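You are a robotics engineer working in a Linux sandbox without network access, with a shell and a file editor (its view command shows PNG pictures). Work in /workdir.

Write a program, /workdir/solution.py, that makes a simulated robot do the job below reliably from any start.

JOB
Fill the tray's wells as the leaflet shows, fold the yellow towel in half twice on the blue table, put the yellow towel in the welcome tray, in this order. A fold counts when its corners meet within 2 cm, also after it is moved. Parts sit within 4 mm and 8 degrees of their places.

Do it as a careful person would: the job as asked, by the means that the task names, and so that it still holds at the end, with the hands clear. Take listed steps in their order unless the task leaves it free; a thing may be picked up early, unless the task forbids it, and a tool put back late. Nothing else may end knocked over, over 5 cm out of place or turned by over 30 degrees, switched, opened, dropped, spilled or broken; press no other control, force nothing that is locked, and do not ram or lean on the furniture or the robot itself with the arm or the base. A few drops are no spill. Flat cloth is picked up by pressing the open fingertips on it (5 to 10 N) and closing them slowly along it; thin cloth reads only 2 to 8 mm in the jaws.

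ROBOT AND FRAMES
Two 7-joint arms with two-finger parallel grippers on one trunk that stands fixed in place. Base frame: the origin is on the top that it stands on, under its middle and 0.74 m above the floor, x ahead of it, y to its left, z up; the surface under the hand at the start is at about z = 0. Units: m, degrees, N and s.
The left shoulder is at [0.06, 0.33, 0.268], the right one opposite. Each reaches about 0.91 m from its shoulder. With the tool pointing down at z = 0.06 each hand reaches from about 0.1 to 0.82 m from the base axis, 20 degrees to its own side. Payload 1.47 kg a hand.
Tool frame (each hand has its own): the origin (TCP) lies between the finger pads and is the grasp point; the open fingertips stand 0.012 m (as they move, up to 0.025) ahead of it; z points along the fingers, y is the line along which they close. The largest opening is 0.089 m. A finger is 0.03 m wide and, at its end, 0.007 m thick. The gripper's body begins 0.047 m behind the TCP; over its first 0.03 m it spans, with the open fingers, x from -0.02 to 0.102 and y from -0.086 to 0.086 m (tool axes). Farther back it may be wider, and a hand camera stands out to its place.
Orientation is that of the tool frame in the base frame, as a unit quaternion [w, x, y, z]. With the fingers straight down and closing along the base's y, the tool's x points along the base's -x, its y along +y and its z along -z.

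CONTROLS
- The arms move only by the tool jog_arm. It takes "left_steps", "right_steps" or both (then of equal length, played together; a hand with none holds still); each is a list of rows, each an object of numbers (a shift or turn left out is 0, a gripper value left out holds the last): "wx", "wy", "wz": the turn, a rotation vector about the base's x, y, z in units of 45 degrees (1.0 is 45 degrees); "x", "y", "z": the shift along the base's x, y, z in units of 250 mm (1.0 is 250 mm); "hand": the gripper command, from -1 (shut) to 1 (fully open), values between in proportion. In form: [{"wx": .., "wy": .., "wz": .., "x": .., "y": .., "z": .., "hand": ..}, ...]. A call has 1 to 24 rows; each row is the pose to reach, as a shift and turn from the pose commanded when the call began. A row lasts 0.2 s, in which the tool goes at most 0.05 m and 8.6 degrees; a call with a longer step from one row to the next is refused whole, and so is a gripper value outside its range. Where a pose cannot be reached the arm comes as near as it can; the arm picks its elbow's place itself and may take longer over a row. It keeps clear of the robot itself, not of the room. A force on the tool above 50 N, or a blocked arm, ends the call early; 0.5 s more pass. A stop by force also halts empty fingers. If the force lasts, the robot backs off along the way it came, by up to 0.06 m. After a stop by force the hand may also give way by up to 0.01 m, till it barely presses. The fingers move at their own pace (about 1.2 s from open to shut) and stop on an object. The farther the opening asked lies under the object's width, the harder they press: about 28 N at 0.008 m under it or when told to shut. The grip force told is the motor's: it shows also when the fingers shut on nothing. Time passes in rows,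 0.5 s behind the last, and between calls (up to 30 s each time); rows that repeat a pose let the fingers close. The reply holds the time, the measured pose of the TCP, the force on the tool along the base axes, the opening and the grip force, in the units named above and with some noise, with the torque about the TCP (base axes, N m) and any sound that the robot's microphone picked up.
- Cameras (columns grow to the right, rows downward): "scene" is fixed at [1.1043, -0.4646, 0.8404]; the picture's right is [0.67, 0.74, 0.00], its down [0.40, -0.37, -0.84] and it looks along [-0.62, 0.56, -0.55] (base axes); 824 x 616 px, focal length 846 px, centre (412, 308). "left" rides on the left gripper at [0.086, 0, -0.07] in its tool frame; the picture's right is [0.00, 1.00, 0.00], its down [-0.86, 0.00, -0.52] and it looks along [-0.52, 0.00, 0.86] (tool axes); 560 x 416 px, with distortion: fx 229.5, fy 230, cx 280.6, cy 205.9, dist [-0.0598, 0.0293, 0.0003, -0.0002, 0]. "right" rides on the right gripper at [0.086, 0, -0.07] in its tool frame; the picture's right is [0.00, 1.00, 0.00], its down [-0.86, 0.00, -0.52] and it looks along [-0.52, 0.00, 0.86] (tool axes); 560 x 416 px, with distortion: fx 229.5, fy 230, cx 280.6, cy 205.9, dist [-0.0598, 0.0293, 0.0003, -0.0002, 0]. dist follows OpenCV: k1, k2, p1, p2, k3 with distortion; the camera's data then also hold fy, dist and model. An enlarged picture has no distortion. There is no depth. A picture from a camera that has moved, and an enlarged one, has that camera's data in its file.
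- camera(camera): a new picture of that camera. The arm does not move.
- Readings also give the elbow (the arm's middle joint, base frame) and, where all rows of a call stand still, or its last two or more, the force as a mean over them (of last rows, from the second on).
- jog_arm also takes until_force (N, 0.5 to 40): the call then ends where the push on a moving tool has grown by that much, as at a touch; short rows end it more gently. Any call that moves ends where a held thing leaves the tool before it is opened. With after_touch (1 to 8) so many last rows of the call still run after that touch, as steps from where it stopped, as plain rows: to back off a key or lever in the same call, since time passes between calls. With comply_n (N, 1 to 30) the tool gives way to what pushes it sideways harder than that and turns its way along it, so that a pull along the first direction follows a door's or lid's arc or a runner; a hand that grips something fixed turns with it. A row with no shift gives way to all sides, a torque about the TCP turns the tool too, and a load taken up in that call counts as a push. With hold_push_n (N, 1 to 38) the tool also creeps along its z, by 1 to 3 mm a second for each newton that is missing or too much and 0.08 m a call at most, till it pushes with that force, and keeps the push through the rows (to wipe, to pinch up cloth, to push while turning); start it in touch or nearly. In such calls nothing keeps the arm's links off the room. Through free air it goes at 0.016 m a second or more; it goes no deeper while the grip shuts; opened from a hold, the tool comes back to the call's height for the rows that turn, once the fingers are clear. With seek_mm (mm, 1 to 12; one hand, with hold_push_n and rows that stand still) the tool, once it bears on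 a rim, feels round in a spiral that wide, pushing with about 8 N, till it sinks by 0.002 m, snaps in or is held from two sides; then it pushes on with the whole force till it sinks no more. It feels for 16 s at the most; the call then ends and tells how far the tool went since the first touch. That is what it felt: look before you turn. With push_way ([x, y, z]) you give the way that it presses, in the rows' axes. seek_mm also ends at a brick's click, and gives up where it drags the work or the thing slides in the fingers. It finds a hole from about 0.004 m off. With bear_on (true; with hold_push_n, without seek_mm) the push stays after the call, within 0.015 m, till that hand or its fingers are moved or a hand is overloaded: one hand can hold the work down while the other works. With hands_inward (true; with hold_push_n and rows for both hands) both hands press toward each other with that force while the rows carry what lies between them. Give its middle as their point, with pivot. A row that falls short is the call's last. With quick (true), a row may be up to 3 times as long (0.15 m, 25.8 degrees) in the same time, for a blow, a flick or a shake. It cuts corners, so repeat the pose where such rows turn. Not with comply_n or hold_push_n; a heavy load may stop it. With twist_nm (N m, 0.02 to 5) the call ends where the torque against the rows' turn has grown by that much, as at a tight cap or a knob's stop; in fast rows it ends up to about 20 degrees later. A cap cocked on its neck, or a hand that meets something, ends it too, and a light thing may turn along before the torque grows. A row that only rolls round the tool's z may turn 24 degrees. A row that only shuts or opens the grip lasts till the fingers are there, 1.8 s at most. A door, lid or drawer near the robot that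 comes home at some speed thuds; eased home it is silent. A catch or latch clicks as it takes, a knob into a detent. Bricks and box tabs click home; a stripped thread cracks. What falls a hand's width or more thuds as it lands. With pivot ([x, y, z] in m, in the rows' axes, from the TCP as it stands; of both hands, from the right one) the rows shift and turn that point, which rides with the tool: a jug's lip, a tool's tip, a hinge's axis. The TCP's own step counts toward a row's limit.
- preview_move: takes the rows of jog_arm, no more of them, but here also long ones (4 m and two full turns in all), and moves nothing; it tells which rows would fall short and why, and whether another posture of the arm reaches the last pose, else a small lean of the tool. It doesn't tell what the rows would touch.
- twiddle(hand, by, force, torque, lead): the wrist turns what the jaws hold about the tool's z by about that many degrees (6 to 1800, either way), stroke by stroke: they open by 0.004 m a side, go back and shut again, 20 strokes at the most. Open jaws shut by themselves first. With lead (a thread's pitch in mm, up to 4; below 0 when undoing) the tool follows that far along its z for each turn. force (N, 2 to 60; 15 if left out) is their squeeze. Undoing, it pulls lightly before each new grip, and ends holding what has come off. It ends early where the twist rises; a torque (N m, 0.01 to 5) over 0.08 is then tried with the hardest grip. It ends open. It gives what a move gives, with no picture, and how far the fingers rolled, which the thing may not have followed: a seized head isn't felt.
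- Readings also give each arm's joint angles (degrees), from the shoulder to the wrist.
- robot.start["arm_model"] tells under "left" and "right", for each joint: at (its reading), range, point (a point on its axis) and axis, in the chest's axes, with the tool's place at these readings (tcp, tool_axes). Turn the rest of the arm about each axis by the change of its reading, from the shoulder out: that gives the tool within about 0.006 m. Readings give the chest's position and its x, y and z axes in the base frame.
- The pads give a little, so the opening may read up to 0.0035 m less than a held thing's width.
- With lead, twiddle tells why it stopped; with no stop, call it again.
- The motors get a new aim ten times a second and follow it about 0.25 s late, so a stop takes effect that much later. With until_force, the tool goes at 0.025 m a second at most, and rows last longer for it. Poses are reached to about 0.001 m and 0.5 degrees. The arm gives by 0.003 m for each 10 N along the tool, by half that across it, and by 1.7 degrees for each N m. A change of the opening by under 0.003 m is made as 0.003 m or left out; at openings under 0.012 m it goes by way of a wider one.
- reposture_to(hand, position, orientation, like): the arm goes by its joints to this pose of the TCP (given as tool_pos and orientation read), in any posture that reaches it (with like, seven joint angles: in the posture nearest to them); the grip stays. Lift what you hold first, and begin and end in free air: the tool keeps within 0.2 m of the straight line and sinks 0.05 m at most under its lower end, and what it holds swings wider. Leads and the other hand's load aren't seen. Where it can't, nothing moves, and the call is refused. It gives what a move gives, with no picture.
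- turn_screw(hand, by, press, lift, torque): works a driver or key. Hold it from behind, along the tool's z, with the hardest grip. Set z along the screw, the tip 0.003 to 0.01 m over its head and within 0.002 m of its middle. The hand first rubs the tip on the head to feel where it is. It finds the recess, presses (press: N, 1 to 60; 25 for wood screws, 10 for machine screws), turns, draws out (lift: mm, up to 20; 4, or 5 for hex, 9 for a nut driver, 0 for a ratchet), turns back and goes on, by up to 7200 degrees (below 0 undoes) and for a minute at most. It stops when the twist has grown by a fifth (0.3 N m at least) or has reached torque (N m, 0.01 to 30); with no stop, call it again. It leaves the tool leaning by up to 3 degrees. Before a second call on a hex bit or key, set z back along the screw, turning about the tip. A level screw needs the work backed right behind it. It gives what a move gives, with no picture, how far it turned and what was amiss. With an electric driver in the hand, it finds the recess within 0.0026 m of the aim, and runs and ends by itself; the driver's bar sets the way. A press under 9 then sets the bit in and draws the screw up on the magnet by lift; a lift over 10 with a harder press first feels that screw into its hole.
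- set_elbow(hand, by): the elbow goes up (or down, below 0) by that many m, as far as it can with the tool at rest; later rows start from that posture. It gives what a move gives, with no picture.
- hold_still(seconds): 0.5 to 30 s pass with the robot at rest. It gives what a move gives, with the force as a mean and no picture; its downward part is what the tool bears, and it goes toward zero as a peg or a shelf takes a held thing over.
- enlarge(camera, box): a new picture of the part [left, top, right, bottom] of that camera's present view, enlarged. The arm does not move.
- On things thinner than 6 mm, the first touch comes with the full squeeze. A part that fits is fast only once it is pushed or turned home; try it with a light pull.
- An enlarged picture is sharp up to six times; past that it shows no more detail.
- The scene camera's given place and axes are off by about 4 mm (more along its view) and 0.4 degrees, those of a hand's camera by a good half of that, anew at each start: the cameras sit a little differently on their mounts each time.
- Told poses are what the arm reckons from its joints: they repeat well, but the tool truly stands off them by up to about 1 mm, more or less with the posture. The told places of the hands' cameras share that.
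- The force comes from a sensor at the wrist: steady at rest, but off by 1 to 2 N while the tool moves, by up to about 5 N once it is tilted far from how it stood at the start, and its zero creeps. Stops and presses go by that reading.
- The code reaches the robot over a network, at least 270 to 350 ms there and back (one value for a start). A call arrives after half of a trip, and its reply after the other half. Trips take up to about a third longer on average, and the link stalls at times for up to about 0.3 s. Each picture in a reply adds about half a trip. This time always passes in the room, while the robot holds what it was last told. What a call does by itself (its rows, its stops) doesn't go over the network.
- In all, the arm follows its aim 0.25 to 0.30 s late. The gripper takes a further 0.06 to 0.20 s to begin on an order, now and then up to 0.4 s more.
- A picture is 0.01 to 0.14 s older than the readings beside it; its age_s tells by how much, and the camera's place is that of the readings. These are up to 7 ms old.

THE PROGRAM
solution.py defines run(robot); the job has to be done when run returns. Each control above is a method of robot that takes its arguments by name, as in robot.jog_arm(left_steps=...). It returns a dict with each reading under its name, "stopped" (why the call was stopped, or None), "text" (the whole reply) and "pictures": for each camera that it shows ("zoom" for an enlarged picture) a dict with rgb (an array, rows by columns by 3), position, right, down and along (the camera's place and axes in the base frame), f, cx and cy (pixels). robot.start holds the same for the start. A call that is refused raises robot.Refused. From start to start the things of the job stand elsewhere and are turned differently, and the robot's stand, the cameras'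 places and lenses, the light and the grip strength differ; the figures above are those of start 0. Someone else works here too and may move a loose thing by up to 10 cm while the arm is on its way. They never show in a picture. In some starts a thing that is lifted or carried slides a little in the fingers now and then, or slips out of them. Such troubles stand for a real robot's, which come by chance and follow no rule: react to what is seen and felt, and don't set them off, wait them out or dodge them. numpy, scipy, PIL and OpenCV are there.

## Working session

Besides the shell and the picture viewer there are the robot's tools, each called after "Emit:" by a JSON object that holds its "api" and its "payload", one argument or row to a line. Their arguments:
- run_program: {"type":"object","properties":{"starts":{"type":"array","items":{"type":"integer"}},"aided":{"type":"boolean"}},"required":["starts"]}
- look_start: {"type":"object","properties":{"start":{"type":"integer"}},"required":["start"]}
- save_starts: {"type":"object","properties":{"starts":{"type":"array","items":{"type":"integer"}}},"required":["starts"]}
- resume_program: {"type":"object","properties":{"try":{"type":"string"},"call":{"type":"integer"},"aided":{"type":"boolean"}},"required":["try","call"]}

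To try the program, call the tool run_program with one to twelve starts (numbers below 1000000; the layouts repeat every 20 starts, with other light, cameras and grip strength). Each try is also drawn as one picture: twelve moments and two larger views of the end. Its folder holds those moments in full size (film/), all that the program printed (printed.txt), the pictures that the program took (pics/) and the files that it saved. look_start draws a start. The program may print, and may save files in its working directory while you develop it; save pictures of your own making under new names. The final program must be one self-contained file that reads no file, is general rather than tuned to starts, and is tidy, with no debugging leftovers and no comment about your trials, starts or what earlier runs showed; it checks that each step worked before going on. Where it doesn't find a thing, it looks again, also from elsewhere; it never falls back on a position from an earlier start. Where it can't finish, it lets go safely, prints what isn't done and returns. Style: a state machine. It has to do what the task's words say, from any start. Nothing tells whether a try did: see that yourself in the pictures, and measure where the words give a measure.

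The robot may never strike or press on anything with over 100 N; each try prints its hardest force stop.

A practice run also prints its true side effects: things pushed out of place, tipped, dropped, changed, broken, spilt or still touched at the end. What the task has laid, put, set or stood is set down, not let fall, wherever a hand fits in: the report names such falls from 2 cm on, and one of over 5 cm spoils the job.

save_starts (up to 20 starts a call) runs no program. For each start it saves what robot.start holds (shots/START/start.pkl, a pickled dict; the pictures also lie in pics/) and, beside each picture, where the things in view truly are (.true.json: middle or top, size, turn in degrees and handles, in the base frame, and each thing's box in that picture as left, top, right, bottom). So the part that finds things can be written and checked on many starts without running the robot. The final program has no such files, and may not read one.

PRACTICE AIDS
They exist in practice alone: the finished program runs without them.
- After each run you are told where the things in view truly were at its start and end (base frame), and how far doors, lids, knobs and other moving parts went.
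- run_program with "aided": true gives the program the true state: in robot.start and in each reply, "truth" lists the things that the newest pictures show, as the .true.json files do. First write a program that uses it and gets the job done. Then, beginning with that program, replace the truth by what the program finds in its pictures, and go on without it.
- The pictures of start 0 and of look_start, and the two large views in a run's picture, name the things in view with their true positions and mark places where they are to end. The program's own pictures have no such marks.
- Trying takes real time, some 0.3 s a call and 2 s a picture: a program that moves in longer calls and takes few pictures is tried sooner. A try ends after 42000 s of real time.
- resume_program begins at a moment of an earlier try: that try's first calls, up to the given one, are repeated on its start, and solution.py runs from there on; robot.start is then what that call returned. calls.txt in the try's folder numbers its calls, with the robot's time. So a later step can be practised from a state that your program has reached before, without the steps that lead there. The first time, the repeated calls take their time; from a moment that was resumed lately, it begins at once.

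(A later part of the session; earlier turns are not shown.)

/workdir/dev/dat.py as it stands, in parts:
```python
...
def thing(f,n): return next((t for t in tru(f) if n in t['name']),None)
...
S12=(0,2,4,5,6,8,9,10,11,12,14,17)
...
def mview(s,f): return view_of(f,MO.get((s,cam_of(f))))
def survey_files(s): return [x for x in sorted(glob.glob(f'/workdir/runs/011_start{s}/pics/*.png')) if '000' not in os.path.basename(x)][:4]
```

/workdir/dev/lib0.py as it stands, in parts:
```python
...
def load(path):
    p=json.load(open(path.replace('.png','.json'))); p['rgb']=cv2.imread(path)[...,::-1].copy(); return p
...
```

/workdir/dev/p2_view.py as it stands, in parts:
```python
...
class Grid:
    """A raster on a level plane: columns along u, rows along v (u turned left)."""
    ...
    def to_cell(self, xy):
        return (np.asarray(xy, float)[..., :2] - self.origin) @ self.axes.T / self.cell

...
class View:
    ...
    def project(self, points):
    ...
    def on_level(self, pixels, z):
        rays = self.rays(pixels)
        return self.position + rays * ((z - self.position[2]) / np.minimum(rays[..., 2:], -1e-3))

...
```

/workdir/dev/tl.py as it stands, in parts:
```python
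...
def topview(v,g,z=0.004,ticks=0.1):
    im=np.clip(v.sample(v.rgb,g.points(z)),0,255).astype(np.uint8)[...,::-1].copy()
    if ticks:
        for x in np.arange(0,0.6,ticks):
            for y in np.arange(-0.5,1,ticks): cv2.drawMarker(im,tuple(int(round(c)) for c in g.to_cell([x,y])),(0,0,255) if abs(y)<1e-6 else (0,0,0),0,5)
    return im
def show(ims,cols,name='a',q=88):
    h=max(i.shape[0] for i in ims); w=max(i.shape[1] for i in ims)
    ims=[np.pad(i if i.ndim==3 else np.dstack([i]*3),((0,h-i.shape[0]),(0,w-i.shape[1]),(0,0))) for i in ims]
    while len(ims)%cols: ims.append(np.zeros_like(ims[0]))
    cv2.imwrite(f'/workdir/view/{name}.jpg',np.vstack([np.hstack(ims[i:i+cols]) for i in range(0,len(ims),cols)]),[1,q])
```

```bash
cd /workdir; cat dev/p3_things.py dev/p3b_fit.py dev/p3c_find.py
```

```text
from p2_view import *
#<
# ----------------------------------------------------------------------------
# The parts and the tray
# ----------------------------------------------------------------------------

TRAY_HALF = np.array([0.15, 0.16])
TRAY_RIM, WELL_TOP, TRAY_FLOOR = 0.034, 0.030, 0.006
WELL_ROW = -0.104            # the wells' x in the tray's frame
BED_MIDDLE = 0.038           # the x of the towel's compartment


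def lathe(profile):
    """Points of a body turned about z, from its (radius, z) profile in mm."""
    circle = direction(np.arange(0.0, 360.0, 7.5)).T
    return np.array([[*(radius * c), z] for radius, z in profile for c in circle]) / 1000


def bottle(radius, shoulder, neck, top, colour, cap_colour):
    """A bottle's body and cap, from its measures in mm."""
    body = [(radius, 0.0), (radius, shoulder), (0.7 * radius + 2.9, 0.4 * shoulder + 0.6 * neck), (9.6, neck)]
    return [(lathe(body), colour), (lathe([(9.1, neck), (9.1, top - 0.7), (8.4, top)]), cap_colour)]


def rounded_box(size, radius):
    """Points of a box with rounded edges that stands on z = 0, from its size in mm."""
    ways = np.array([unit(way) for way in itertools.product((0, 1, 2), repeat=3) if any(way)])
    corner = np.array(size) / 2 - radius + radius * ways
    points = np.vstack([corner * signs for signs in itertools.product((-1, 1), repeat=3)])
    return (points + [0, 0, size[2] / 2]) / 1000


class Part:
    """A part's shape (convex pieces with their colours) and its well. Its origin is under its foot."""

    def __init__(self, name, pieces, grip_height, well_y, well_half, step):
        self.name, self.pieces, self.grip_height = name, pieces, grip_height
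        self.well, self.well_half = np.array([WELL_ROW, well_y]), np.array(well_half)
        self.step = step         # it looks alike when turned by multiples of this angle
        self.points = np.vstack([points for points, _ in pieces])
        self.half = self.points.max(0)[:2]
        self.height = self.points[:, 2].max()
        self.is_round = step < 90
        self.middle = self.height / 2 * UP
        self.skin, self.normals, self.paints = self.sample_skin()

    def sample_skin(self):
        """Points all over the surface, their normals and the colours that each may have."""
        ways = Rotation.random(90, random_state=1).apply(UP) * [*self.half, self.height / 2]
        faces = ConvexHull(self.points).equations
        along = ways @ faces[:, :3].T
        reach = np.where(along > 1e-9, -(faces[:, 3] + faces[:, :3] @ self.middle) / np.maximum(along, 1e-9), np.inf)
        skin, normals = self.middle + 0.9 * reach.min(1)[:, None] * ways, faces[reach.argmin(1), :3]
        (body, colour), (_, top_colour) = self.pieces[0], self.pieces[-1]
        paints = []
        for point, normal in zip(skin, normals):
            level = point[2] / body[:, 2].max()
            if level > 1 or normal[2] > 0.9:
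                paints.append((top_colour,))
                point[:2] *= 0.75 if level > 1 else 1.0
            elif len(self.pieces) == 1 and abs(normal[1]) > 0.9 and level > 0.42 and abs(point[0]) < 0.018:
                paints.append(("label",))
            else:
                paints.append((colour, "label") if top_colour in ("white", "brown") and level > 0.35 else (colour,))
        return skin, normals, paints

    def width(self, across):
        return float(np.ptp(self.points @ across))

    def pillars(self, pose):
        """Upright cylinders that cover the part at this pose."""
        radius, spare = self.half[1], self.half[0] - self.half[1]
        spots = placed(pose, [[x, 0.0, z] for x in {-spare, 0.0, spare} for z in np.linspace(0.1, 0.9, 4) * self.height])
        top = placed(pose, self.points)[:, 2].max()
        return np.array([[x, y, radius + 0.001, top] for x, y, _ in spots])


# In the leaflet's order.
PARTS = [
    Part("tumbler", [(lathe([(27.4, 0), (28.1, 84.6)]), "blue"), (lathe([(25.7, 84.7)]), "hollow")],
         0.062, 0.1156, (0.0285, 0.0285), 15),
    Part("shampoo", bottle(15.4, 53.4, 61.0, 77.2, "green", "white"), 0.054, 0.0487, (0.0165, 0.0165), 15),
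    Part("gel", bottle(14.1, 60.6, 67.8, 84.2, "orange", "white"), 0.056, -0.0043, (0.0152, 0.0152), 15),
    Part("lotion", bottle(13.1, 67.5, 74.6, 91.2, "white", "brown"), 0.060, -0.0553, (0.014, 0.014), 15),
    Part("soap", [(rounded_box((48.4, 18.9, 61.3), 2.2), "pink")], 0.055, -0.1099, (0.0256, 0.0106), 180),
]


def seat(part, tray, spin=0.0):
    """The part's pose in its well."""
    return compose(tray, standing(at(part.well, TRAY_FLOOR), spin))


def is_upright(pose):
    return pose.R[2, 2] > 0.95
from p3_things import *
#<
# ----------------------------------------------------------------------------
# Fitting outlines to the edges in pictures
# ----------------------------------------------------------------------------

def hulls(view, part, pose):
    """The outlines of a part's pieces as (model points, pixels), the nearest piece first."""
    outlines = []
    for points, _ in sorted(part.pieces, key=lambda piece: np.linalg.norm(placed(pose, piece[0].mean(0)) - view.position)):
        pixels = view.project(placed(pose, points)).astype(np.float32)
        order = cv2.convexHull(pixels, clockwise=False, returnPoints=False)[:, 0]
        outlines.append((points[order], pixels[order]))
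    return outlines


def depth_inside(pixels, hull):
    """How far (px) each pixel lies inside a convex outline."""
    sides = np.roll(hull, -1, 0) - hull
    sides = sides / np.maximum(np.linalg.norm(sides, axis=1, keepdims=True), 1e-6)
    offsets = pixels[:, None] - hull
    return (sides[:, 0] * offsets[..., 1] - sides[:, 1] * offsets[..., 0]).min(1)


def beads(points, pixels, spacing):
    """Evenly spaced points of a closed outline, with their outward normals in the picture."""
    points, pixels = np.vstack([points, points[:1]]), np.vstack([pixels, pixels[:1]])
    way = np.concatenate([[0.0], np.cumsum(np.linalg.norm(np.diff(pixels, axis=0), axis=1))])
    marks = np.linspace(0, way[-1], int(np.clip(way[-1] / spacing, 12, 160)), endpoint=False)
    sides = np.diff(pixels, axis=0)[np.searchsorted(way, marks, "right") - 1]
    normals = sides[:, ::-1] * [1, -1] / np.maximum(np.linalg.norm(sides, axis=1, keepdims=True), 1e-6)
    return np.stack([np.interp(marks, way, column) for column in points.T], 1), normals


def uncovered(view, pose, points, normals, covers):
    pixels = view.project(placed(pose, points))
    keep = view.sees(placed(pose, points), 3)
    for hull in covers:
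        keep &= depth_inside(pixels, hull) < -1.5
    return points[keep], normals[keep]


def part_sketch(part):
    def sketch(view, pose):
        found, covers = [], []
        for points, pixels in hulls(view, part, pose):
            found.append(uncovered(view, pose, *beads(points, pixels, 2.5), covers))
            covers.append(pixels)
        return np.vstack([f[0] for f in found]), np.vstack([f[1] for f in found])
    return sketch


def well_rim(part):
    if part.is_round:
        flat = direction(np.arange(0.0, 360.0, 5.0)).T
    else:
        flat = np.array([[1, 1], [-1, 1], [-1, -1], [1, -1]])
    return np.hstack([part.well + flat * part.well_half, np.full((len(flat), 1), WELL_TOP)])


def wells_sketch(parts, in_the_way=()):
    """The rims of these parts' wells, less what the (part, pose) pairs hide."""
    def sketch(view, pose):
        covers = [pixels for thing in in_the_way for _, pixels in hulls(view, *thing)]
        found = []
        for part in parts:
            rim = well_rim(part)[::-1]
            found.append(uncovered(view, pose, *beads(rim, view.project(placed(pose, rim)), 2.0), covers))
        return np.vstack([f[0] for f in found]), np.vstack([f[1] for f in found])
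    return sketch


def find_edges(view, pixels, normals, reach, dark_inside):
    """Along each normal, the offset (px) and strength of the likeliest edge."""
    offsets = np.arange(-reach - 1.0, reach + 1.01, 0.5)
    profile = view.read(view.shades, pixels[:, None] + offsets[:, None] * normals[:, None])
    steps = profile[:, 2:] - profile[:, :-2]
    strength = np.maximum(steps.sum(2), 0.0) / 1.7 if dark_inside else np.linalg.norm(steps, axis=2)
    before, middle, after = strength[:, :-2], strength[:, 1:-1], strength[:, 2:]
    offsets = offsets[2:-2]
    merit = np.sqrt(middle) * ((middle >= before) & (middle > after)) * np.exp(-0.7 * (offsets / reach) ** 2)
    best = (np.arange(len(pixels)), merit.argmax(1))
    bend = np.maximum(2 * middle[best] - before[best] - after[best], 1e-6)
    between = np.clip((after[best] - before[best]) / (2 * bend), -0.5, 0.5)
    return offsets[best[1]] + 0.5 * between, middle[best] * (merit[best] > 0)


def nudged(pose, change, axes, pivot):
    """The pose shifted (mm) along and turned (degrees) about the columns of `axes`."""
    R = turn(axes @ change[3:])
    return Pose(pivot + R @ (pose.p - pivot) + axes @ change[:3] / 1000, R @ pose.R)


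def fit_outline(views, sketch, guess, slack, reaches, axes=np.eye(3), pivot=None, dark_inside=False):
    """Fits a pose to the edges. `slack` is how far (mm, degrees) it may be off along and about the axes.

    Returns the pose and the share of the outline that lies on an edge.
    """
    slack = np.array(slack, float)
    pivot = guess.p if pivot is None else pivot
    scaled, support = np.zeros(6), 0.0
    for reach in reaches:
        pose, matches = nudged(guess, scaled * slack, axes, pivot), []
        for view in views:
            points, normals = sketch(view, pose)
            if len(points) >= 6:
                pixels = view.project(placed(pose, points))
                px_per_mm = view.focal[0] / np.linalg.norm(placed(pose, points).mean(0) - view.position) / 1000
                offsets, strength = find_edges(view, pixels, normals, max(2.0, np.round(reach * px_per_mm)), dark_inside)
                matches.append((view, points, normals, pixels + offsets[:, None] * normals, np.minimum(strength / 0.05, 1.0)))
        if not matches:
            return guess, 0.0

        def misses(u):
            moved = nudged(guess, u * slack, axes, pivot)
            return np.concatenate([((view.project(placed(moved, points)) - edges) * normals).sum(1)
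                                   for view, points, normals, edges, _ in matches])

        trust = np.concatenate([match[4] for match in matches])
        tolerance = 0.4 + 0.25 * reach
        for _ in range(4):
            miss = misses(scaled)
            J = np.stack([(misses(scaled + 0.01 * e) - miss) / 0.01 for e in np.eye(6)], 1)
            weights = trust / (1 + (miss / tolerance) ** 2) ** 2
            scaled = scaled - np.linalg.solve(J.T @ (weights[:, None] * J) + np.eye(6), J.T @ (weights * miss) + scaled)
        support = float(np.mean(trust * (np.abs(misses(scaled)) < 1.0)))
    return nudged(guess, scaled * slack, axes, pivot), support


# The outline of an open fingertip as its hand's camera sees it: x, y beyond the pad's face, z (tool frame).
FINGERTIP = np.array([[0.015, 0.0079, 0.002], [0.015, 0.0079, 0.012], [0.015, 0.002, 0.012],
                      [0.0135, 0.0, 0.0115], [-0.0135, 0.0, 0.0115], [-0.0135, 0.0, -0.02]])


def find_mount(view, tool, opening):
    """How far a hand's camera sits off its told place, from where it sees the open fingertips."""
    def sketch(view, pose):
        found = []
        for side in (1, -1):
            corners = ((FINGERTIP + [0.0, opening / 2 + 0.0004, 0.0]) * [1, side, 1])[::side]
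            for a, b in zip(corners, corners[1:]):
                ends = view.project(placed(pose, [a, b]))
                count = int(np.linalg.norm(ends[1] - ends[0]) / 1.5)
                normal = unit(ends[1] - ends[0])[::-1] * [-1, 1]
                found += [(point, normal) for point in np.linspace(a, b, count + 2)[1:-1]]
        return tuple(map(np.array, zip(*found)))

    dimmed = copy.copy(view)
    dimmed.shades = np.minimum(view.shades, 0.6)
    fits = [fit_outline([dimmed], sketch, Pose(tool.p + tool.R @ start, tool.R), [4, 4, 4, 0.01, 0.01, 0.01],
                        (5, 3, 2, 1, 1), dark_inside=True)
            for start in ([0, 0, 0], [0.004, 0, 0], [-0.004, 0, 0], [0, 0.004, 0], [0, -0.004, 0], [0, 0, 0.005], [0, 0, -0.005])]
    seen, support = max(fits, key=lambda fit: fit[1])
    return view.told_axes @ (tool.p - seen.p), support
from p3b_fit import *
#<
# ----------------------------------------------------------------------------
# Finding the parts and the tray
# ----------------------------------------------------------------------------

def colour_scores(part, views, middles, turns):
    """How well the pictures show the part at each of many poses; 1 is best."""
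    skin = middles[:, None] + (part.skin - part.middle) @ turns.transpose(0, 2, 1)
    normals = part.normals @ turns.transpose(0, 2, 1)
    own = part.pieces[0][1]
    total, seen = np.zeros(len(middles)), np.full(len(middles), 0.15)
    for view in views:
        toward = view.position - middles
        facing = (normals @ (toward / np.linalg.norm(toward, axis=1, keepdims=True))[..., None])[..., 0]
        pixels = view.project(skin)
        visible = view.sees(skin) * (1 - view.read(view.colour("black"), pixels))
        weights = np.maximum(facing, 0.0)
        weights /= weights.sum(1, keepdims=True)
        fits = np.zeros(facing.shape)
        for paint in set(part.paints):
            these = [p == paint for p in part.paints]
            fits[:, these] = view.read(view.colour(*paint), pixels[:, these])
        rim = np.abs(facing) < 0.4
        halo = (view.sample(view.colour(own), skin + 0.011 * normals) * rim).sum(1) / np.maximum(rim.sum(1), 1)
        share = (weights * visible).sum(1)
        total += (weights * visible * fits).sum(1) - 0.8 * halo * share
        seen += share
    return total / seen


def climb(score, middle, R, slack, rounds=5, count=160):
    """Improves a pose by trying random changes that get smaller; slack is in mm and degrees."""
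    random, best = np.random.default_rng(0), -np.inf
    for k in range(rounds):
        changes = random.normal(size=(count, 6)) * slack * 0.65 ** k
        changes[0] = 0.0
        middles, turns = middle + changes[:, :3] / 1000, turn(changes[:, 3:]) @ R
        scores = score(middles, turns)
        middle, R, best = middles[scores.argmax()], turns[scores.argmax()], scores.max()
    return best, middle, R


def rests(part, fallen):
    """The ways in which a part can rest on a level top, as (orientation, height of its middle)."""
    ways = [([0, 0, 0], part.height / 2, 360 if part.is_round else 15, 180)]
    if fallen:
        ways += [([0, 90, 0], part.half[0], 20, 360), ([0, 180, 0], part.height / 2, 360 if part.is_round else 15, 180)]
        ways += [] if part.is_round else [([90, 0, 0], part.half[1], 20, 360)]
    return [(turn([0, 0, yaw]) @ turn(tip), height) for tip, height, step, span in ways for yaw in range(0, span, step)]


def refine_part(part, views, pose, free=False, reaches=(5, 3, 2, 1.5)):
    slack = [6, 6, 4, 6, 6, 6] if free else [6, 6, 0.3, 0.1, 0.1, 0.1 if part.is_round and is_upright(pose) else 8]
    return fit_outline(views, part_sketch(part), pose, slack, reaches, pivot=placed(pose, part.middle))


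def part_merit(part, views, pose):
    """How surely the part is at this pose, by colours and edges; above 0.3 it is there."""
    colours = colour_scores(part, views, placed(pose, [part.middle]), pose.R[None])[0]
    edges = fit_outline(views, part_sketch(part), pose, [0.01] * 6, (2,))[1]
    return max(colours, 0.0) * (0.35 + edges)


def find_part(part, views, spots, fallen=False):
    """The likeliest pose of a part over these spots of the table, and its merit."""
    def score(middles, turns):
        return colour_scores(part, views, middles, turns)

    hints = [cv2.dilate(view.colour(part.pieces[-1][1] if part.name == "lotion" else part.pieces[0][1]), disc(12))
             for view in views]
    trials = []
    for R, height in rests(part, fallen):
        for lift in (0.0, 0.025) if fallen else (0.0,):
            middles = spots + (height + lift) * UP
            hinted = [view.sees(middles) * view.sample(hint, middles) for view, hint in zip(views, hints)]
            middles = middles[np.max(hinted, 0) > 0.7]
            if len(middles):
                scores = score(middles, np.tile(R, (len(middles), 1, 1)))
                trials += [(scores[k], middles[k], R, lift) for k in np.argsort(-scores)[:12]]
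    trials.sort(key=lambda trial: -trial[0])
    tried, found = [], [(None, 0.0)]
    for _, middle, R, lift in trials:
        if len(tried) >= (7 if fallen else 3):
            break
        if any(np.linalg.norm(middle - m) < 0.02 and R[:, 2] @ S[:, 2] > 0.8 and abs(R[2, 1] - S[2, 1]) < 0.5
               for m, S in tried):
            continue
        tried.append((middle, R))
        for free in ([True] if lift else [False, True] if fallen else [False]):
            _, centre, S = climb(score, middle, R, np.array([6, 6, 8, 12, 12, 12] if free else [5, 5, 0, 0, 0, 10]))
            pose, _ = refine_part(part, views, Pose(centre - S @ part.middle, S), free)
            if placed(pose, part.points)[:, 2].min() > -0.006:
                found.append((pose, part_merit(part, views, pose) * (0.85 if free else 1.0)))
    return max(found, key=lambda entry: entry[1])


def level_search(view, image, points, weights, around, shifts, yaws):
    """The level pose near `around` at which the weighted points see the most in the image."""
    moves = np.array([[x, y, 0.0] for x in shifts[0] for y in shifts[1]])
    best = (-np.inf, around)
    for yaw in yaws:
        pose = Pose(around.p, turn([0.0, 0.0, yaw]) @ around.R)
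        spots = placed(pose, points) + moves[:, None]
        scores = (view.sample(image, spots) * view.sees(spots)) @ weights / np.abs(weights).sum()
        scores -= 0.05 * np.linalg.norm(moves, axis=1) + 1e-4 * abs(yaw)
        if scores.max() > best[0]:
            best = (scores.max(), Pose(pose.p + moves[scores.argmax()], pose.R))
    return best


def steps(reach, step):
    return np.arange(-reach, reach + step / 2, step)


def tray_by_outline(view, around, reach, yaws):
    """The tray's pose within a few mm, from where the oak ends."""
    oak = (2 * view.colour("oak") - 1) * (1 - view.colour("black"))
    along = np.linspace(-0.93, 0.93, 12)
    square = np.array([way for t in along for way in ([1, t], [-1, t], [t, 1], [t, -1])])
    weights = np.repeat([1.0, -1.0], len(square))
    pose = around
    for gap, shifts, turns in ((0.014, (steps(reach[0], 0.012), steps(reach[1], 0.012)), yaws),
                               (0.005, (steps(0.015, 0.003),) * 2, steps(4, 1.0))):
        flat = np.vstack([square * (TRAY_HALF - gap), square * (TRAY_HALF + gap)])
        score, pose = level_search(view, oak, np.hstack([flat, np.full((len(flat), 1), 0.024)]), weights, pose, shifts, turns)
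    return score, pose


def tray_by_wells(view, around, empty, in_the_way, reach):
    """The tray's pose from the rims of the empty wells, and the share of them that is seen there."""
    sketch = wells_sketch(empty, in_the_way)
    rim = sketch(view, around)[0][::3]
    if len(rim) < 6:
        return around, 0.0
    centres = np.array([at(part.well, WELL_TOP) for part in empty])
    outward = rim - centres[np.linalg.norm(rim[:, None] - centres, axis=2).argmin(1)]
    outward *= 0.0025 / np.linalg.norm(outward, axis=1, keepdims=True)
    pivot = rim.mean(0)
    shifted = compose(around, standing(pivot, 0.0))
    _, shifted = level_search(view, view.shades.mean(2), np.vstack([rim + outward, rim - outward]) - pivot,
                              np.repeat([1.0, -1.0], len(rim)), shifted, (steps(reach, 0.0015),) * 2, steps(200 * reach, 1.0))
    guess = compose(shifted, standing(-pivot, 0.0))
    return fit_outline([view], sketch, guess, [3, 3, 0.8, 0.15, 0.15, 1], (2, 1, 1), pivot=shifted.p, dark_inside=True)


def find_tray(view, empty, in_the_way=(), last=None):
    """The tray's pose, or None. Without a last pose its empty wells tell which way it faces."""
    if last is None:
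        score, rough = tray_by_outline(view, standing([0.27, 0.62, 0.0], 0.0), (0.15, 0.26), steps(45, 3.0))
        guesses = [compose(rough, standing(np.zeros(3), 90.0 * k)) for k in range(4)]
    else:
        score, rough = tray_by_outline(view, last, (0.12, 0.12), steps(24, 3.0))
        guesses = [rough]
    if not empty:
        return rough if score > 0.3 else None
    pose, support = max((tray_by_wells(view, guess, empty, in_the_way, 0.015) for guess in guesses), key=lambda fit: fit[1])
    return pose if support > 0.55 else None
```

```bash
cd /workdir; cat dev/p4_plan.py dev/x2.py dev/dat.py dev/mont.py dev/tl.py; ls runs; python3 -c "
import json
print(json.dumps([t for t in json.load(open('shots/1/pics/000_scene.true.json')) if 'towel' in t['name']] if isinstance(json.load(open('shots/1/pics/000_scene.true.json')),list) else json.load(open('shots/1/pics/000_scene.true.json')))[:2500])"
```

```text
from p3_things import *
#<
# ----------------------------------------------------------------------------
# Planning how a part is taken and set down
# ----------------------------------------------------------------------------

CLEAR_HEIGHT = 0.115         # what is higher than this passes over all parts
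SPARE_OPENING = 0.022

# hand, the tool's pose in the part's frame, the part's width in the jaws, the part's goal, whether that is its well
Carry = namedtuple("Carry", "hand hold width goal into_well")


def finger_balls(opening):
    levels = [(tip_reach(opening) - 0.006, 0.004, 0.006), (0.002, 0.006, 0.007), (-0.016, 0.01, 0.01), (-0.036, 0.02, 0.014)]
    return np.array([[x * (0.015 - radius), side * (opening / 2 + out), z, radius]
                     for z, out, radius in levels for side in (-1, 1) for x in (-1, 1)])


def hand_room(tool, opening, pillars):
    """The least gap between the hand and the pillars or the furniture."""
    balls = np.vstack([finger_balls(opening), HAND_BALLS])
    points = placed(tool, balls[:, :3])
    gaps = np.minimum(pillar_gaps(points, pillars), furniture_gaps(points + 0.012 * UP))
    return float((gaps - balls[:, 3]).min())


def open_for(width):
    return min(width + SPARE_OPENING, 0.085)


def over(tool, lowest):
    """The tool raised so far that a point now at the height `lowest` is clear of all parts."""
    return raised(tool, CLEAR_HEIGHT - lowest)


def tip_height(tool):
    return placed(tool, [[-0.015, 0.0, 0.025], [0.015, 0.0, 0.025]])[:, 2].min()


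def pick_path(tool):
    hover = over(tool, tip_height(tool))
    return [hover] + polyline([hover, tool, over(tool, 0.0)])


def set_path(tool):
    hover = over(tool, 0.0)
    return [hover] + line(hover, tool)


def holds(part, pose, hand, pillars):
    """Ways to take the part where it is, the best first, as (hold, width)."""
    lying = not is_upright(pose)
    floor = placed(pose, part.points)[:, 2].min()
    options = []
    for pitch in (45, -45, 55, -55, 35, -35) if lying else (0, -12, -24, 12, 24, 36, -36):
        for spin in np.arange(0.0, 360.0, min(part.step, 90)):
            hold = Pose((0.55 * part.height if lying else part.grip_height) * UP, downward(spin, pitch))
            tool = compose(pose, hold)
            if abs(tool.R[2, 1]) > 0.13 or tool.R[2, 2] > -0.5:
                continue
            tool = raised(tool, max(0.0, floor + 0.002 - tip_height(tool)))
            width = part.width(hold.R[:, 1])
            room = hand_room(tool, open_for(width), pillars)
            wrist = abs(wrap(heading(tool.R[:, 1]) + 90.0 - azimuth(hand, tool.p)))
            if room > 0.0:
                merit = 4 * min(room, 0.014) - 1e-4 * wrist - 1e-3 * abs(abs(pitch) - 45 * lying) + 0.1 * width
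                options.append((merit, compose(inverse(pose), tool), width))
    return [option[1:] for option in sorted(options, key=lambda option: -option[0])]


def well_goals(part, tray, hold, width, pillars):
    """Poses of the part in its well for this hold, those first that let the camera see the well."""
    if not -0.45 < hold.R[2, 0] < 0.25:
        return []
    options = []
    for spin in np.arange(0.0, 360.0, part.step):
        goal = seat(part, tray, spin)
        tool = compose(goal, hold)
        room = hand_room(tool, width + 0.012, pillars)
        aside = abs(wrap(heading(tool.R[:, 1]) + 90.0 - heading(-tray.R[:, 1])))
        if room > 0.002:
            options.append((4 * min(room, 0.012) - 2e-4 * aside, goal))
    return [goal for _, goal in sorted(options, key=lambda option: -option[0])]


def table_goals(hold, hand, pillars):
    """Free places in the table's middle where the left hand can take a part well."""
    spots = Grid((0.31, -0.03), (0.2, 0.36), 0.02).points(0.0).reshape(-1, 3)
    room = np.minimum(pillar_gaps(spots, pillars), 0.085)
    goals = []
    for spot in spots[np.argsort(np.linalg.norm(spots - [0.33, 0.0, 0.0], axis=1) - 8 * room)[:4]]:
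        for wrist in (0, 30, -30, 60, -60, 150, -150, 100, -100):
            goal = standing(spot, azimuth(hand, spot) + wrist - heading(hold.R[:, 1]) - 90.0)
            if hand_room(compose(goal, hold), 0.08, pillars) > 0.006:
                goals.append(goal)
    return goals


def plan_carry(body, part, pose, tray, pillars, shunned):
    """Straight into the well if the left hand can do that, else to a better place on the table."""
    known = {}

    def can_set(hand, tool):
        key = (hand, *np.round(tool.p, 3), *np.round(tool.R.ravel(), 2))
        if key not in known:
            known[key] = not shunned(hand, tool) and body.can_do(hand, set_path(tool))
        return known[key]

    hands = sorted(HANDS, key=lambda hand: abs(np.linalg.norm(pose.p[:2] - SHOULDER[hand]) - 0.45))
    for hand, into_well in [("left", True)] + [(hand, False) for hand in hands]:
        if np.linalg.norm(pose.p[:2] - SHOULDER[hand]) > 0.8 or (into_well and not is_upright(pose)):
            continue
        for hold, width in holds(part, pose, hand, pillars):
            tool = compose(pose, hold)
            goals = well_goals(part, tray, hold, width, pillars) if into_well else table_goals(hold, hand, pillars)
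            if not goals or shunned(hand, tool) or not body.can_do(hand, pick_path(tool)):
                continue
            for goal in goals:
                if can_set(hand, compose(goal, hold)):
                    return Carry(hand, hold, width, goal, into_well)
    return None
from p4_plan import *
from dbg import Spy
PARK={'left':Pose(np.array([0.43,0.58,0.32]),downward(0,0)),'right':Pose(np.array([0.33,-0.62,0.32]),downward(-45))}
def run(robot):
    s=Spy(robot); b=Body(s)
    def T(n): t=s.thing(n); return standing(at(t['centre'],0),t['yaw'])
    def note(m): s.log('#',m,s.n)
    b.travel({'left':[PARK['left']],'right':[Pose(np.array([0.43,-0.12,0.32]),downward(0,-15))]},0.089)
    s.camera(camera='left'); s.camera(camera='right')
    b.travel({'left':[Pose(np.array([0.43,0.22,0.32]),downward(0,-15))],'right':[PARK['right']]})
    s.camera(camera='left'); s.camera(camera='scene')
    shun=[]
    def shunned(h,t): return any(h==g and np.linalg.norm(t.p-u.p)<0.02 and np.linalg.norm(turn_between(t.R,u.R))<35 for g,u in shun)
    for part in PARTS:
        for attempt in range(4):
            tool=None
            try:
                pose=T(part.name); tray=T('oak'); tw=s.thing('towel')
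                if s.thing(part.name)['tilt']>20: print(part.name,'lying',s.thing(part.name)); break
                pil=np.vstack([[[*tw['centre'][:2],0.09,0.04]]]+[o.pillars(T(o.name)) for o in PARTS if o is not part])
                c=plan_carry(b,part,pose,tray,pil,shunned); h=c.hand; o='right' if h=='left' else 'left'
                if np.linalg.norm(b.pose(o).p-PARK[o].p)>0.02: b.travel({o:[PARK[o]]})
                tool=compose(pose,c.hold); b.travel({h:pick_path(tool)},open_for(c.width))
                s.camera(camera=h); note(f'hover {part.name} {h}')
                if np.linalg.norm(T(part.name).p-pose.p)>0.004: print(part.name,'MOVED',pose.p,T(part.name).p); continue
                if b.move({h:tool},until_force=6): raise Setback('touch')
                b.grip([h],c.width-0.005); w=b.opening(h)
                b.move({h:over(tool,0.0)})
                tool=compose(c.goal,c.hold); b.travel({h:set_path(tool)})
                s.camera(camera=h); note(f'above {part.name} {h}')
                goal=c.goal
                if c.into_well:
                    t2=T('oak')
                    if np.linalg.norm(t2.p-tray.p)>0.004: print('tray MOVED',tray.p,t2.p)
                    goal=compose(t2,compose(inverse(tray),goal)); tool=compose(goal,c.hold)
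                    b.move({h:raised(tool,0.039)})
                    s.camera(camera=h); note(f'low {part.name} {h}'); s.enlarge(camera=h,box=[130,110,430,333]); note(f'zoom {part.name} {h}')
                    t=s.thing(part.name); exp=compose(b.pose(h),inverse(c.hold)); off=np.array(t['centre'])-(exp.p+exp.R[:,2]*part.height/2)
                    if np.linalg.norm(off)>0.002 or t['tilt']>2: print(part.name,'in hand off',off.round(4),t['tilt'])
                    tool=Pose(tool.p-off*(np.abs(off)>0.0012),tool.R)
                for dx in ([0,0],[1,0],[-1,0],[0,1],[0,-1],[1,1],[-1,-1],[1,-1],[-1,1]):
                    t=Pose(tool.p+0.0012*np.array([*dx,0]),tool.R)
                    if c.into_well: b.move({h:raised(t,0.03)})
                    b.move({h:raised(t,-0.004)},until_force=3); dz=b.pose(h).p[2]-t.p[2]
                    if dz<0.012: break
                print(part.name,h,'well' if c.into_well else 'relay',dx,'dz %.4f w %.4f %.4f'%(dz,w,b.opening(h)),'t',s.last['t'])
                b.grip([h],c.width+0.012); b.move({h:over(b.pose(h),tip_height(b.pose(h)))})
                s.camera(camera=h); note(f'after {part.name} {h}')
                if c.into_well: break
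            except Setback as e:
                print(part.name,'SETBACK',e)
                if tool is not None: shun.append((h,tool))
                try: b.move({h:Pose(at(b.pose(h).p,0.2),b.pose(h).R)},opening=0.08)
                except Setback: pass
                s.camera(camera=h); s.camera(camera='scene')
    b.travel({'left':[PARK['left']]},0.089); s.camera(camera='left'); note('end')
from tl import *
import re
def notes(run='011',kind=None,name=None):
    out=[]
    for d in sorted(glob.glob(f'/workdir/runs/{run}_*'),key=lambda d:int(d.split('start')[1])):
        fs=[f for f in sorted(glob.glob(d+'/pics/*.png')) if not os.path.basename(f).startswith('000')]; k=-1
        for l in open(d+'/log.txt'):
            w=l.split()
            if len(w)>2 and w[2] in('camera','enlarge'): k+=1
            if w[0]=='#' and (kind is None or w[1]==kind) and (name is None or w[2]==name):
                if k<len(fs): out.append((int(d.split('start')[1]),w[1],w[2],fs[k]))
    return out
def tru(f):
    p=f.replace('.png','.true.json')
    return json.load(open(p)) if os.path.exists(p) else []
def thing(f,n): return next((t for t in tru(f) if n in t['name']),None)
from p3c_find import *
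PN={p.name:p for p in PARTS}
def tpose(f,n):
    t=thing(f,n)
    return None if t is None else standing(at(t['centre'],0 if n=='oak' else t['centre'][2]-PN[n].height/2),t['yaw'])
def view_of(f,mount=None):
    if 'zoom' in f:
        fs=sorted(glob.glob(os.path.dirname(f)+'/*.png')); return View(pic(f),mount,View(pic(fs[fs.index(f)-1])).table_colour)
    return View(pic(f),mount)
def tool_of(v):
    A=np.array([[0,1,0],[-0.857,0,-0.515],[-0.515,0,0.857]]); R=v.told_axes.T@Rotation.from_matrix(A).as_matrix(); return Pose(v.told_position-R@CAMERA_IN_TOOL,R)
def draw(v,items,scale=3,box=None):
    im=np.clip(v.rgb,0,255).astype(np.uint8)[...,::-1]; P=[v.project(placed(pose,sk(v,pose)[0])) for sk,pose in items]
    if box is None:
        c=(P[0].min(0)+P[0].max(0))/2; h=int(187/scale); box=np.array([c[0]-h,c[1]-h,c[0]+h,c[1]+h]).round().astype(int)
    M=np.array([[scale,0,-box[0]*scale],[0,scale,-box[1]*scale]],float); im=cv2.warpAffine(np.ascontiguousarray(im),M,(int((box[2]-box[0])*scale),int((box[3]-box[1])*scale)),flags=cv2.INTER_CUBIC)
    for p,c in zip(P,[(0,0,255),(255,0,255),(0,255,255)]*3):
        for q in p: cv2.circle(im,tuple(((q-box[:2])*scale*8).round().astype(int).tolist()),6,c,-1,cv2.LINE_AA,3)
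    return im
MO=pickle.load(open('/workdir/dev/mounts2.pkl','rb'))
S12=(0,2,4,5,6,8,9,10,11,12,14,17)
def cam_of(f): return 'left' if 'left' in os.path.basename(f) or 'zoom' in f else 'right' if 'right' in os.path.basename(f) else 'scene'
def mview(s,f): return view_of(f,MO.get((s,cam_of(f))))
def survey_files(s): return [x for x in sorted(glob.glob(f'/workdir/runs/011_start{s}/pics/*.png')) if '000' not in os.path.basename(x)][:4]
import sys,glob,cv2,numpy as np,os
run=sys.argv[1]; pat=sys.argv[2] if len(sys.argv)>2 else ''; cols=int(sys.argv[3]) if len(sys.argv)>3 else 4
d=sorted(glob.glob(f'/workdir/runs/{run}*'))[-1] if run!='last' else sorted(glob.glob('/workdir/runs/*'))[-1]
fs=[f for f in sorted(glob.glob(d+'/pics/*.png')) if not os.path.basename(f).startswith('000') and any(p in os.path.basename(f) for p in pat.split(','))]
if len(sys.argv)>4: fs=eval('fs['+sys.argv[4]+']')
w=int(os.environ.get('W',1600))//cols; h=w*3//4; ims=[]
for f in fs:
    im=cv2.resize(cv2.imread(f),(w,h),interpolation=cv2.INTER_AREA); cv2.putText(im,os.path.basename(f)[:-4],(4,16),0,0.5,(0,0,255),1); ims.append(im)
while len(ims)%cols: ims.append(np.zeros_like(ims[0]))
cv2.imwrite('/workdir/view/a.jpg',np.vstack([np.hstack(ims[i:i+cols]) for i in range(0,len(ims),cols)]),[1,88]); print(d,len(fs))
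from p2_view import *
import glob,json,os,pickle,sys
np.set_printoptions(precision=4,suppress=True,linewidth=160)
def pic(path):
    p=json.load(open(path.replace('.png','.json'))); p['rgb']=cv2.imread(path)[...,::-1].copy(); return p
def run_dir(r='last'): return sorted(glob.glob('/workdir/runs/*'))[-1] if r=='last' else sorted(glob.glob(f'/workdir/runs/{r}*'))[-1]
def pics(r,pat=''): return [f for f in sorted(glob.glob(run_dir(r)+'/pics/*.png')) if pat in os.path.basename(f)]
def topview(v,g,z=0.004,ticks=0.1):
    im=np.clip(v.sample(v.rgb,g.points(z)),0,255).astype(np.uint8)[...,::-1].copy()
    if ticks:
        for x in np.arange(0,0.6,ticks):
            for y in np.arange(-0.5,1,ticks): cv2.drawMarker(im,tuple(int(round(c)) for c in g.to_cell([x,y])),(0,0,255) if abs(y)<1e-6 else (0,0,0),0,5)
    return im
def show(ims,cols,name='a',q=88):
    h=max(i.shape[0] for i in ims); w=max(i.shape[1] for i in ims)
    ims=[np.pad(i if i.ndim==3 else np.dstack([i]*3),((0,h-i.shape[0]),(0,w-i.shape[1]),(0,0))) for i in ims]
    while len(ims)%cols: ims.append(np.zeros_like(ims[0]))
    cv2.imwrite(f'/workdir/view/{name}.jpg',np.vstack([np.hstack(ims[i:i+cols]) for i in range(0,len(ims),cols)]),[1,q])
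002_start1
003_start1
004_start1
005_start1
006_start1
007_start13
007_start16
007_start3
007_start7
008_start1
009_start1
010_start1
011_start0
011_start10
011_start11
011_start12
011_start14
011_start17
011_start2
011_start4
011_start5
011_start6
011_start8
011_start9
012_start3
012_start7
{"time_s": 0.0, "things": [{"name": "oak welcome tray", "centre": [0.244, 0.678, 0.017], "size": [0.3, 0.32, 0.034], "yaw": 78.0, "tilt": 0, "foot_top_z": [0.0, 0.034], "box": [387, 312, 697, 543]}, {"name": "blue tooth tumbler", "centre": [0.172, 0.04, 0.043], "size": [0.058, 0.055, 0.085], "yaw": -26.0, "tilt": 0, "foot_top_z": [0.0, 0.085], "box": [264, 209, 297, 260]}, {"name": "little shampoo bottle", "centre": [0.265, 0.028, 0.039], "size": [0.031, 0.031, 0.078], "yaw": 55.0, "tilt": 0, "foot_top_z": [0.0, 0.078], "box": [230, 232, 251, 273]}, {"name": "little gel bottle", "centre": [0.367, -0.09, 0.043], "size": [0.028, 0.028, 0.085], "yaw": -115.0, "tilt": 0, "foot_top_z": [0.0, 0.085], "box": [147, 229, 170, 273]}, {"name": "little lotion bottle", "centre": [0.479, 0.158, 0.046], "size": [0.026, 0.026, 0.092], "yaw": -24.0, "tilt": 0, "foot_top_z": [0.0, 0.092], "box": [170, 298, 195, 352]}, {"name": "wrapped rose soap", "centre": [0.322, 0.038, 0.031], "size": [0.049, 0.019, 0.062], "yaw": 79.0, "tilt": 0, "foot_top_z": [0.0, 0.062], "box": [206, 249, 231, 289]}, {"name": "yellow towel", "centre": [0.284, 0.238, 0.022], "corners": [[0.196, 0.189, 0.009], [0.343, 0.087, 0.003], [0.324, 0.361, 0.019], [0.289, 0.38, 0.013]], "top_z": 0.064, "own_corners": [[0.196, 0.189, 0.009], [0.313, 0.321, 0.003], [0.296, 0.258, 0.064], [0.343, 0.087, 0.003]], "lies_open": 0.25, "box": [228, 268, 366, 350]}, {"name": "blue table", "top": [0.17, 0.3, 0.0], "size": [1.34, 0.68], "yaw": 90.0},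 {"name": "welcome tray", "top": [0.251, 0.715, 0.006], "size": [0.204, 0.3], "yaw": 78.0}]}
```

View /workdir/start0/pics/000_scene.png

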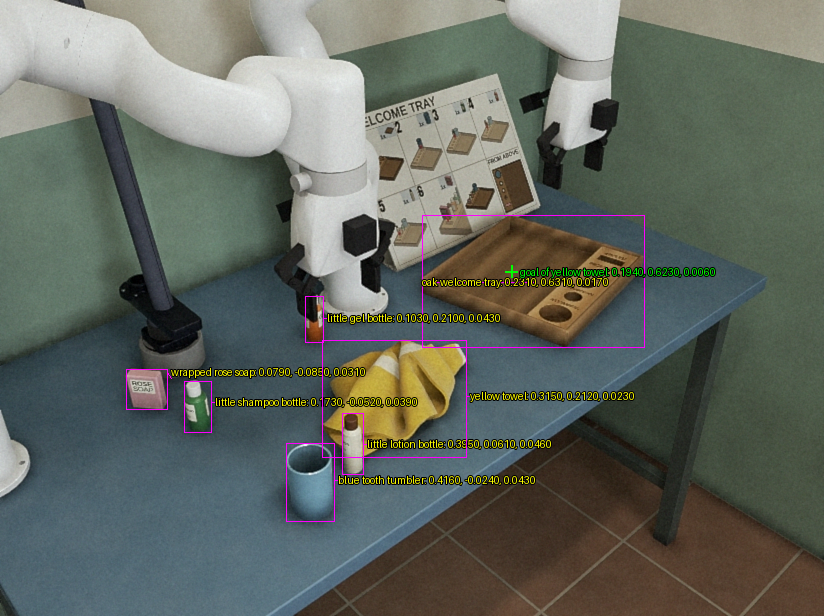

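```bash
cd /workdir; cat runs/009_start1/printed.txt | head -30; cat runs/010_start1/printed.txt | head -30;  python3 dev/mont.py 010 scene 3; ls runs/010_start1/pics runs/009_start1/pics
```

```text
[211/3] begin C=[[196, 189, 9], [313, 321, 3], [296, 258, 64], [343, 87, 3]] open=0.25 top=0.064 o=0.064,0.0889
[236/246] up C=[[497, -158, 73], [499, 173, 214], [402, 86, 281], [468, -150, 330]] open=0.25 top=0.348 o=0.0073,0.0044
True [-0.4 -3.5 -0.5] [0.1 3.2 0. ]
[241/294] taut C=[[443, -136, 97], [485, 265, 207], [406, 157, 306], [468, -232, 330]] open=0.19 top=0.367 o=0.0075,0.0044
0.2261
[245/337] laid C=[[386, -138, 3], [266, 250, 14], [151, 151, 25], [217, -227, 14]] open=0.46 top=0.044 o=0.0073,0.0044
[251/378] released C=[[386, -138, 3], [271, 229, 6], [143, 134, 26], [164, -231, 26]] open=0.49 top=0.051 o=0.0603,0.0603
[278/148] taut 0.202 C=[[485, -206, 324], [484, 206, 323], [461, 17, 163], [456, -247, 92]] open=0.18 top=0.34 o=0.0039,0.0044
[287/196] released C=[[234, -229, 9], [231, 212, 14], [277, 13, 3], [362, -249, 6]] open=0.55 top=0.039 o=0.0603,0.0603
far [0.277 0.013] [ 0.362 -0.249] 0.27544327909753036
/workdir/runs/010_start1 2
runs/009_start1/pics:
085_scene.json
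085_scene.png
086_scene.json
086_scene.png
086_scene.true.json
092_left.json
092_left.png
092_left.true.json
093_right.json
093_right.png
093_right.true.json
096_scene.json
096_scene.png
096_scene.true.json
098_scene.json
098_scene.png
098_scene.true.json
100_scene.json
100_scene.png
100_scene.true.json
103_scene.json
103_scene.png
103_scene.true.json
104_left.json
104_left.png
104_left.true.json
105_right.json
105_right.png
105_right.true.json

runs/010_start1/pics:
107_right.json
107_right.png
116_left.json
116_left.png
116_left.true.json
117_right.json
117_right.png
117_right.true.json
122_scene.json
122_scene.png
122_scene.true.json
126_scene.json
126_scene.png
126_scene.true.json
127_left.json
127_left.png
127_left.true.json
128_right.json
128_right.png
128_right.true.json
```

```bash
cd /workdir; python3 - <<'E'
import cv2,numpy as np
fs=['009_start1/pics/085_scene','009_start1/pics/096_scene','009_start1/pics/098_scene','009_start1/pics/103_scene','009_start1/pics/104_left','009_start1/pics/105_right','010_start1/pics/122_scene','010_start1/pics/126_scene','010_start1/pics/127_left']
ims=[cv2.resize(cv2.imread('runs/'+f+'.png'),(560,416),interpolation=cv2.INTER_AREA) for f in fs]
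cv2.imwrite('view/a.jpg',np.vstack([np.hstack(ims[i:i+3]) for i in range(0,9,3)]),[1,88])
E
```

```text
(no output)
```

View /workdir/view/a.jpg

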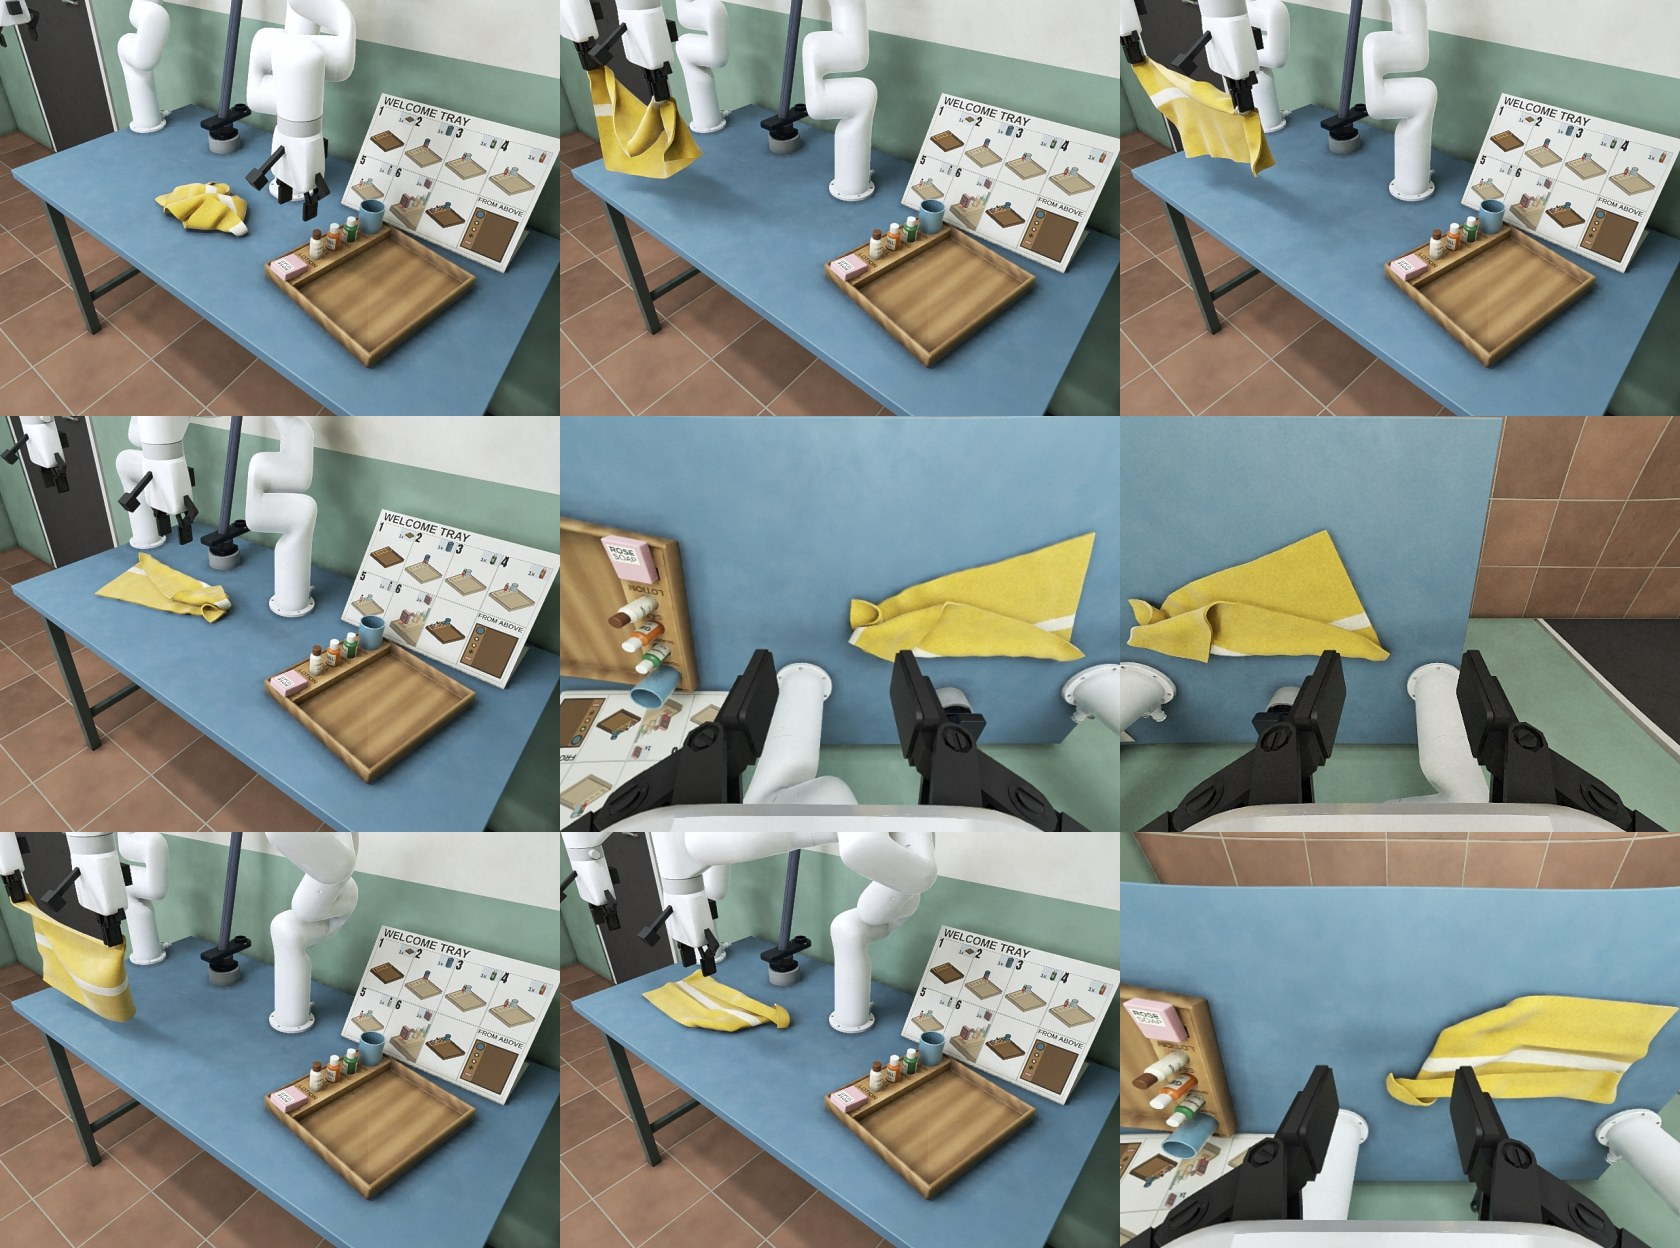

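```bash
cd /workdir/dev; cat > t19.py <<'E'
from dat import *
ims=[]
for s in S12:
    f=survey_files(s)[2]; v=mview(s,f); t=thing(f,'towel'); C=np.array(t['own_corners'])
    g=Grid(t['centre'][:2],(0.38,0.38),0.001,90)
    im=topview(v,g,0.012,0)
    for k,c in enumerate(C):
        q=v.on_level(v.project(c),0.012); p=tuple(int(x) for x in g.to_cell(q))
        cv2.circle(im,p,4,(0,0,255),1); cv2.putText(im,f'{k}:{c[2]*1000:.0f}',(p[0]+5,p[1]),0,0.45,(0,0,255),1)
    im=im.copy(); cv2.putText(im,str(s),(5,15),0,0.6,(0,0,0),2); ims.append(im)
show(ims,4)
E
python3 t19.py
```

```text
(no output)
```

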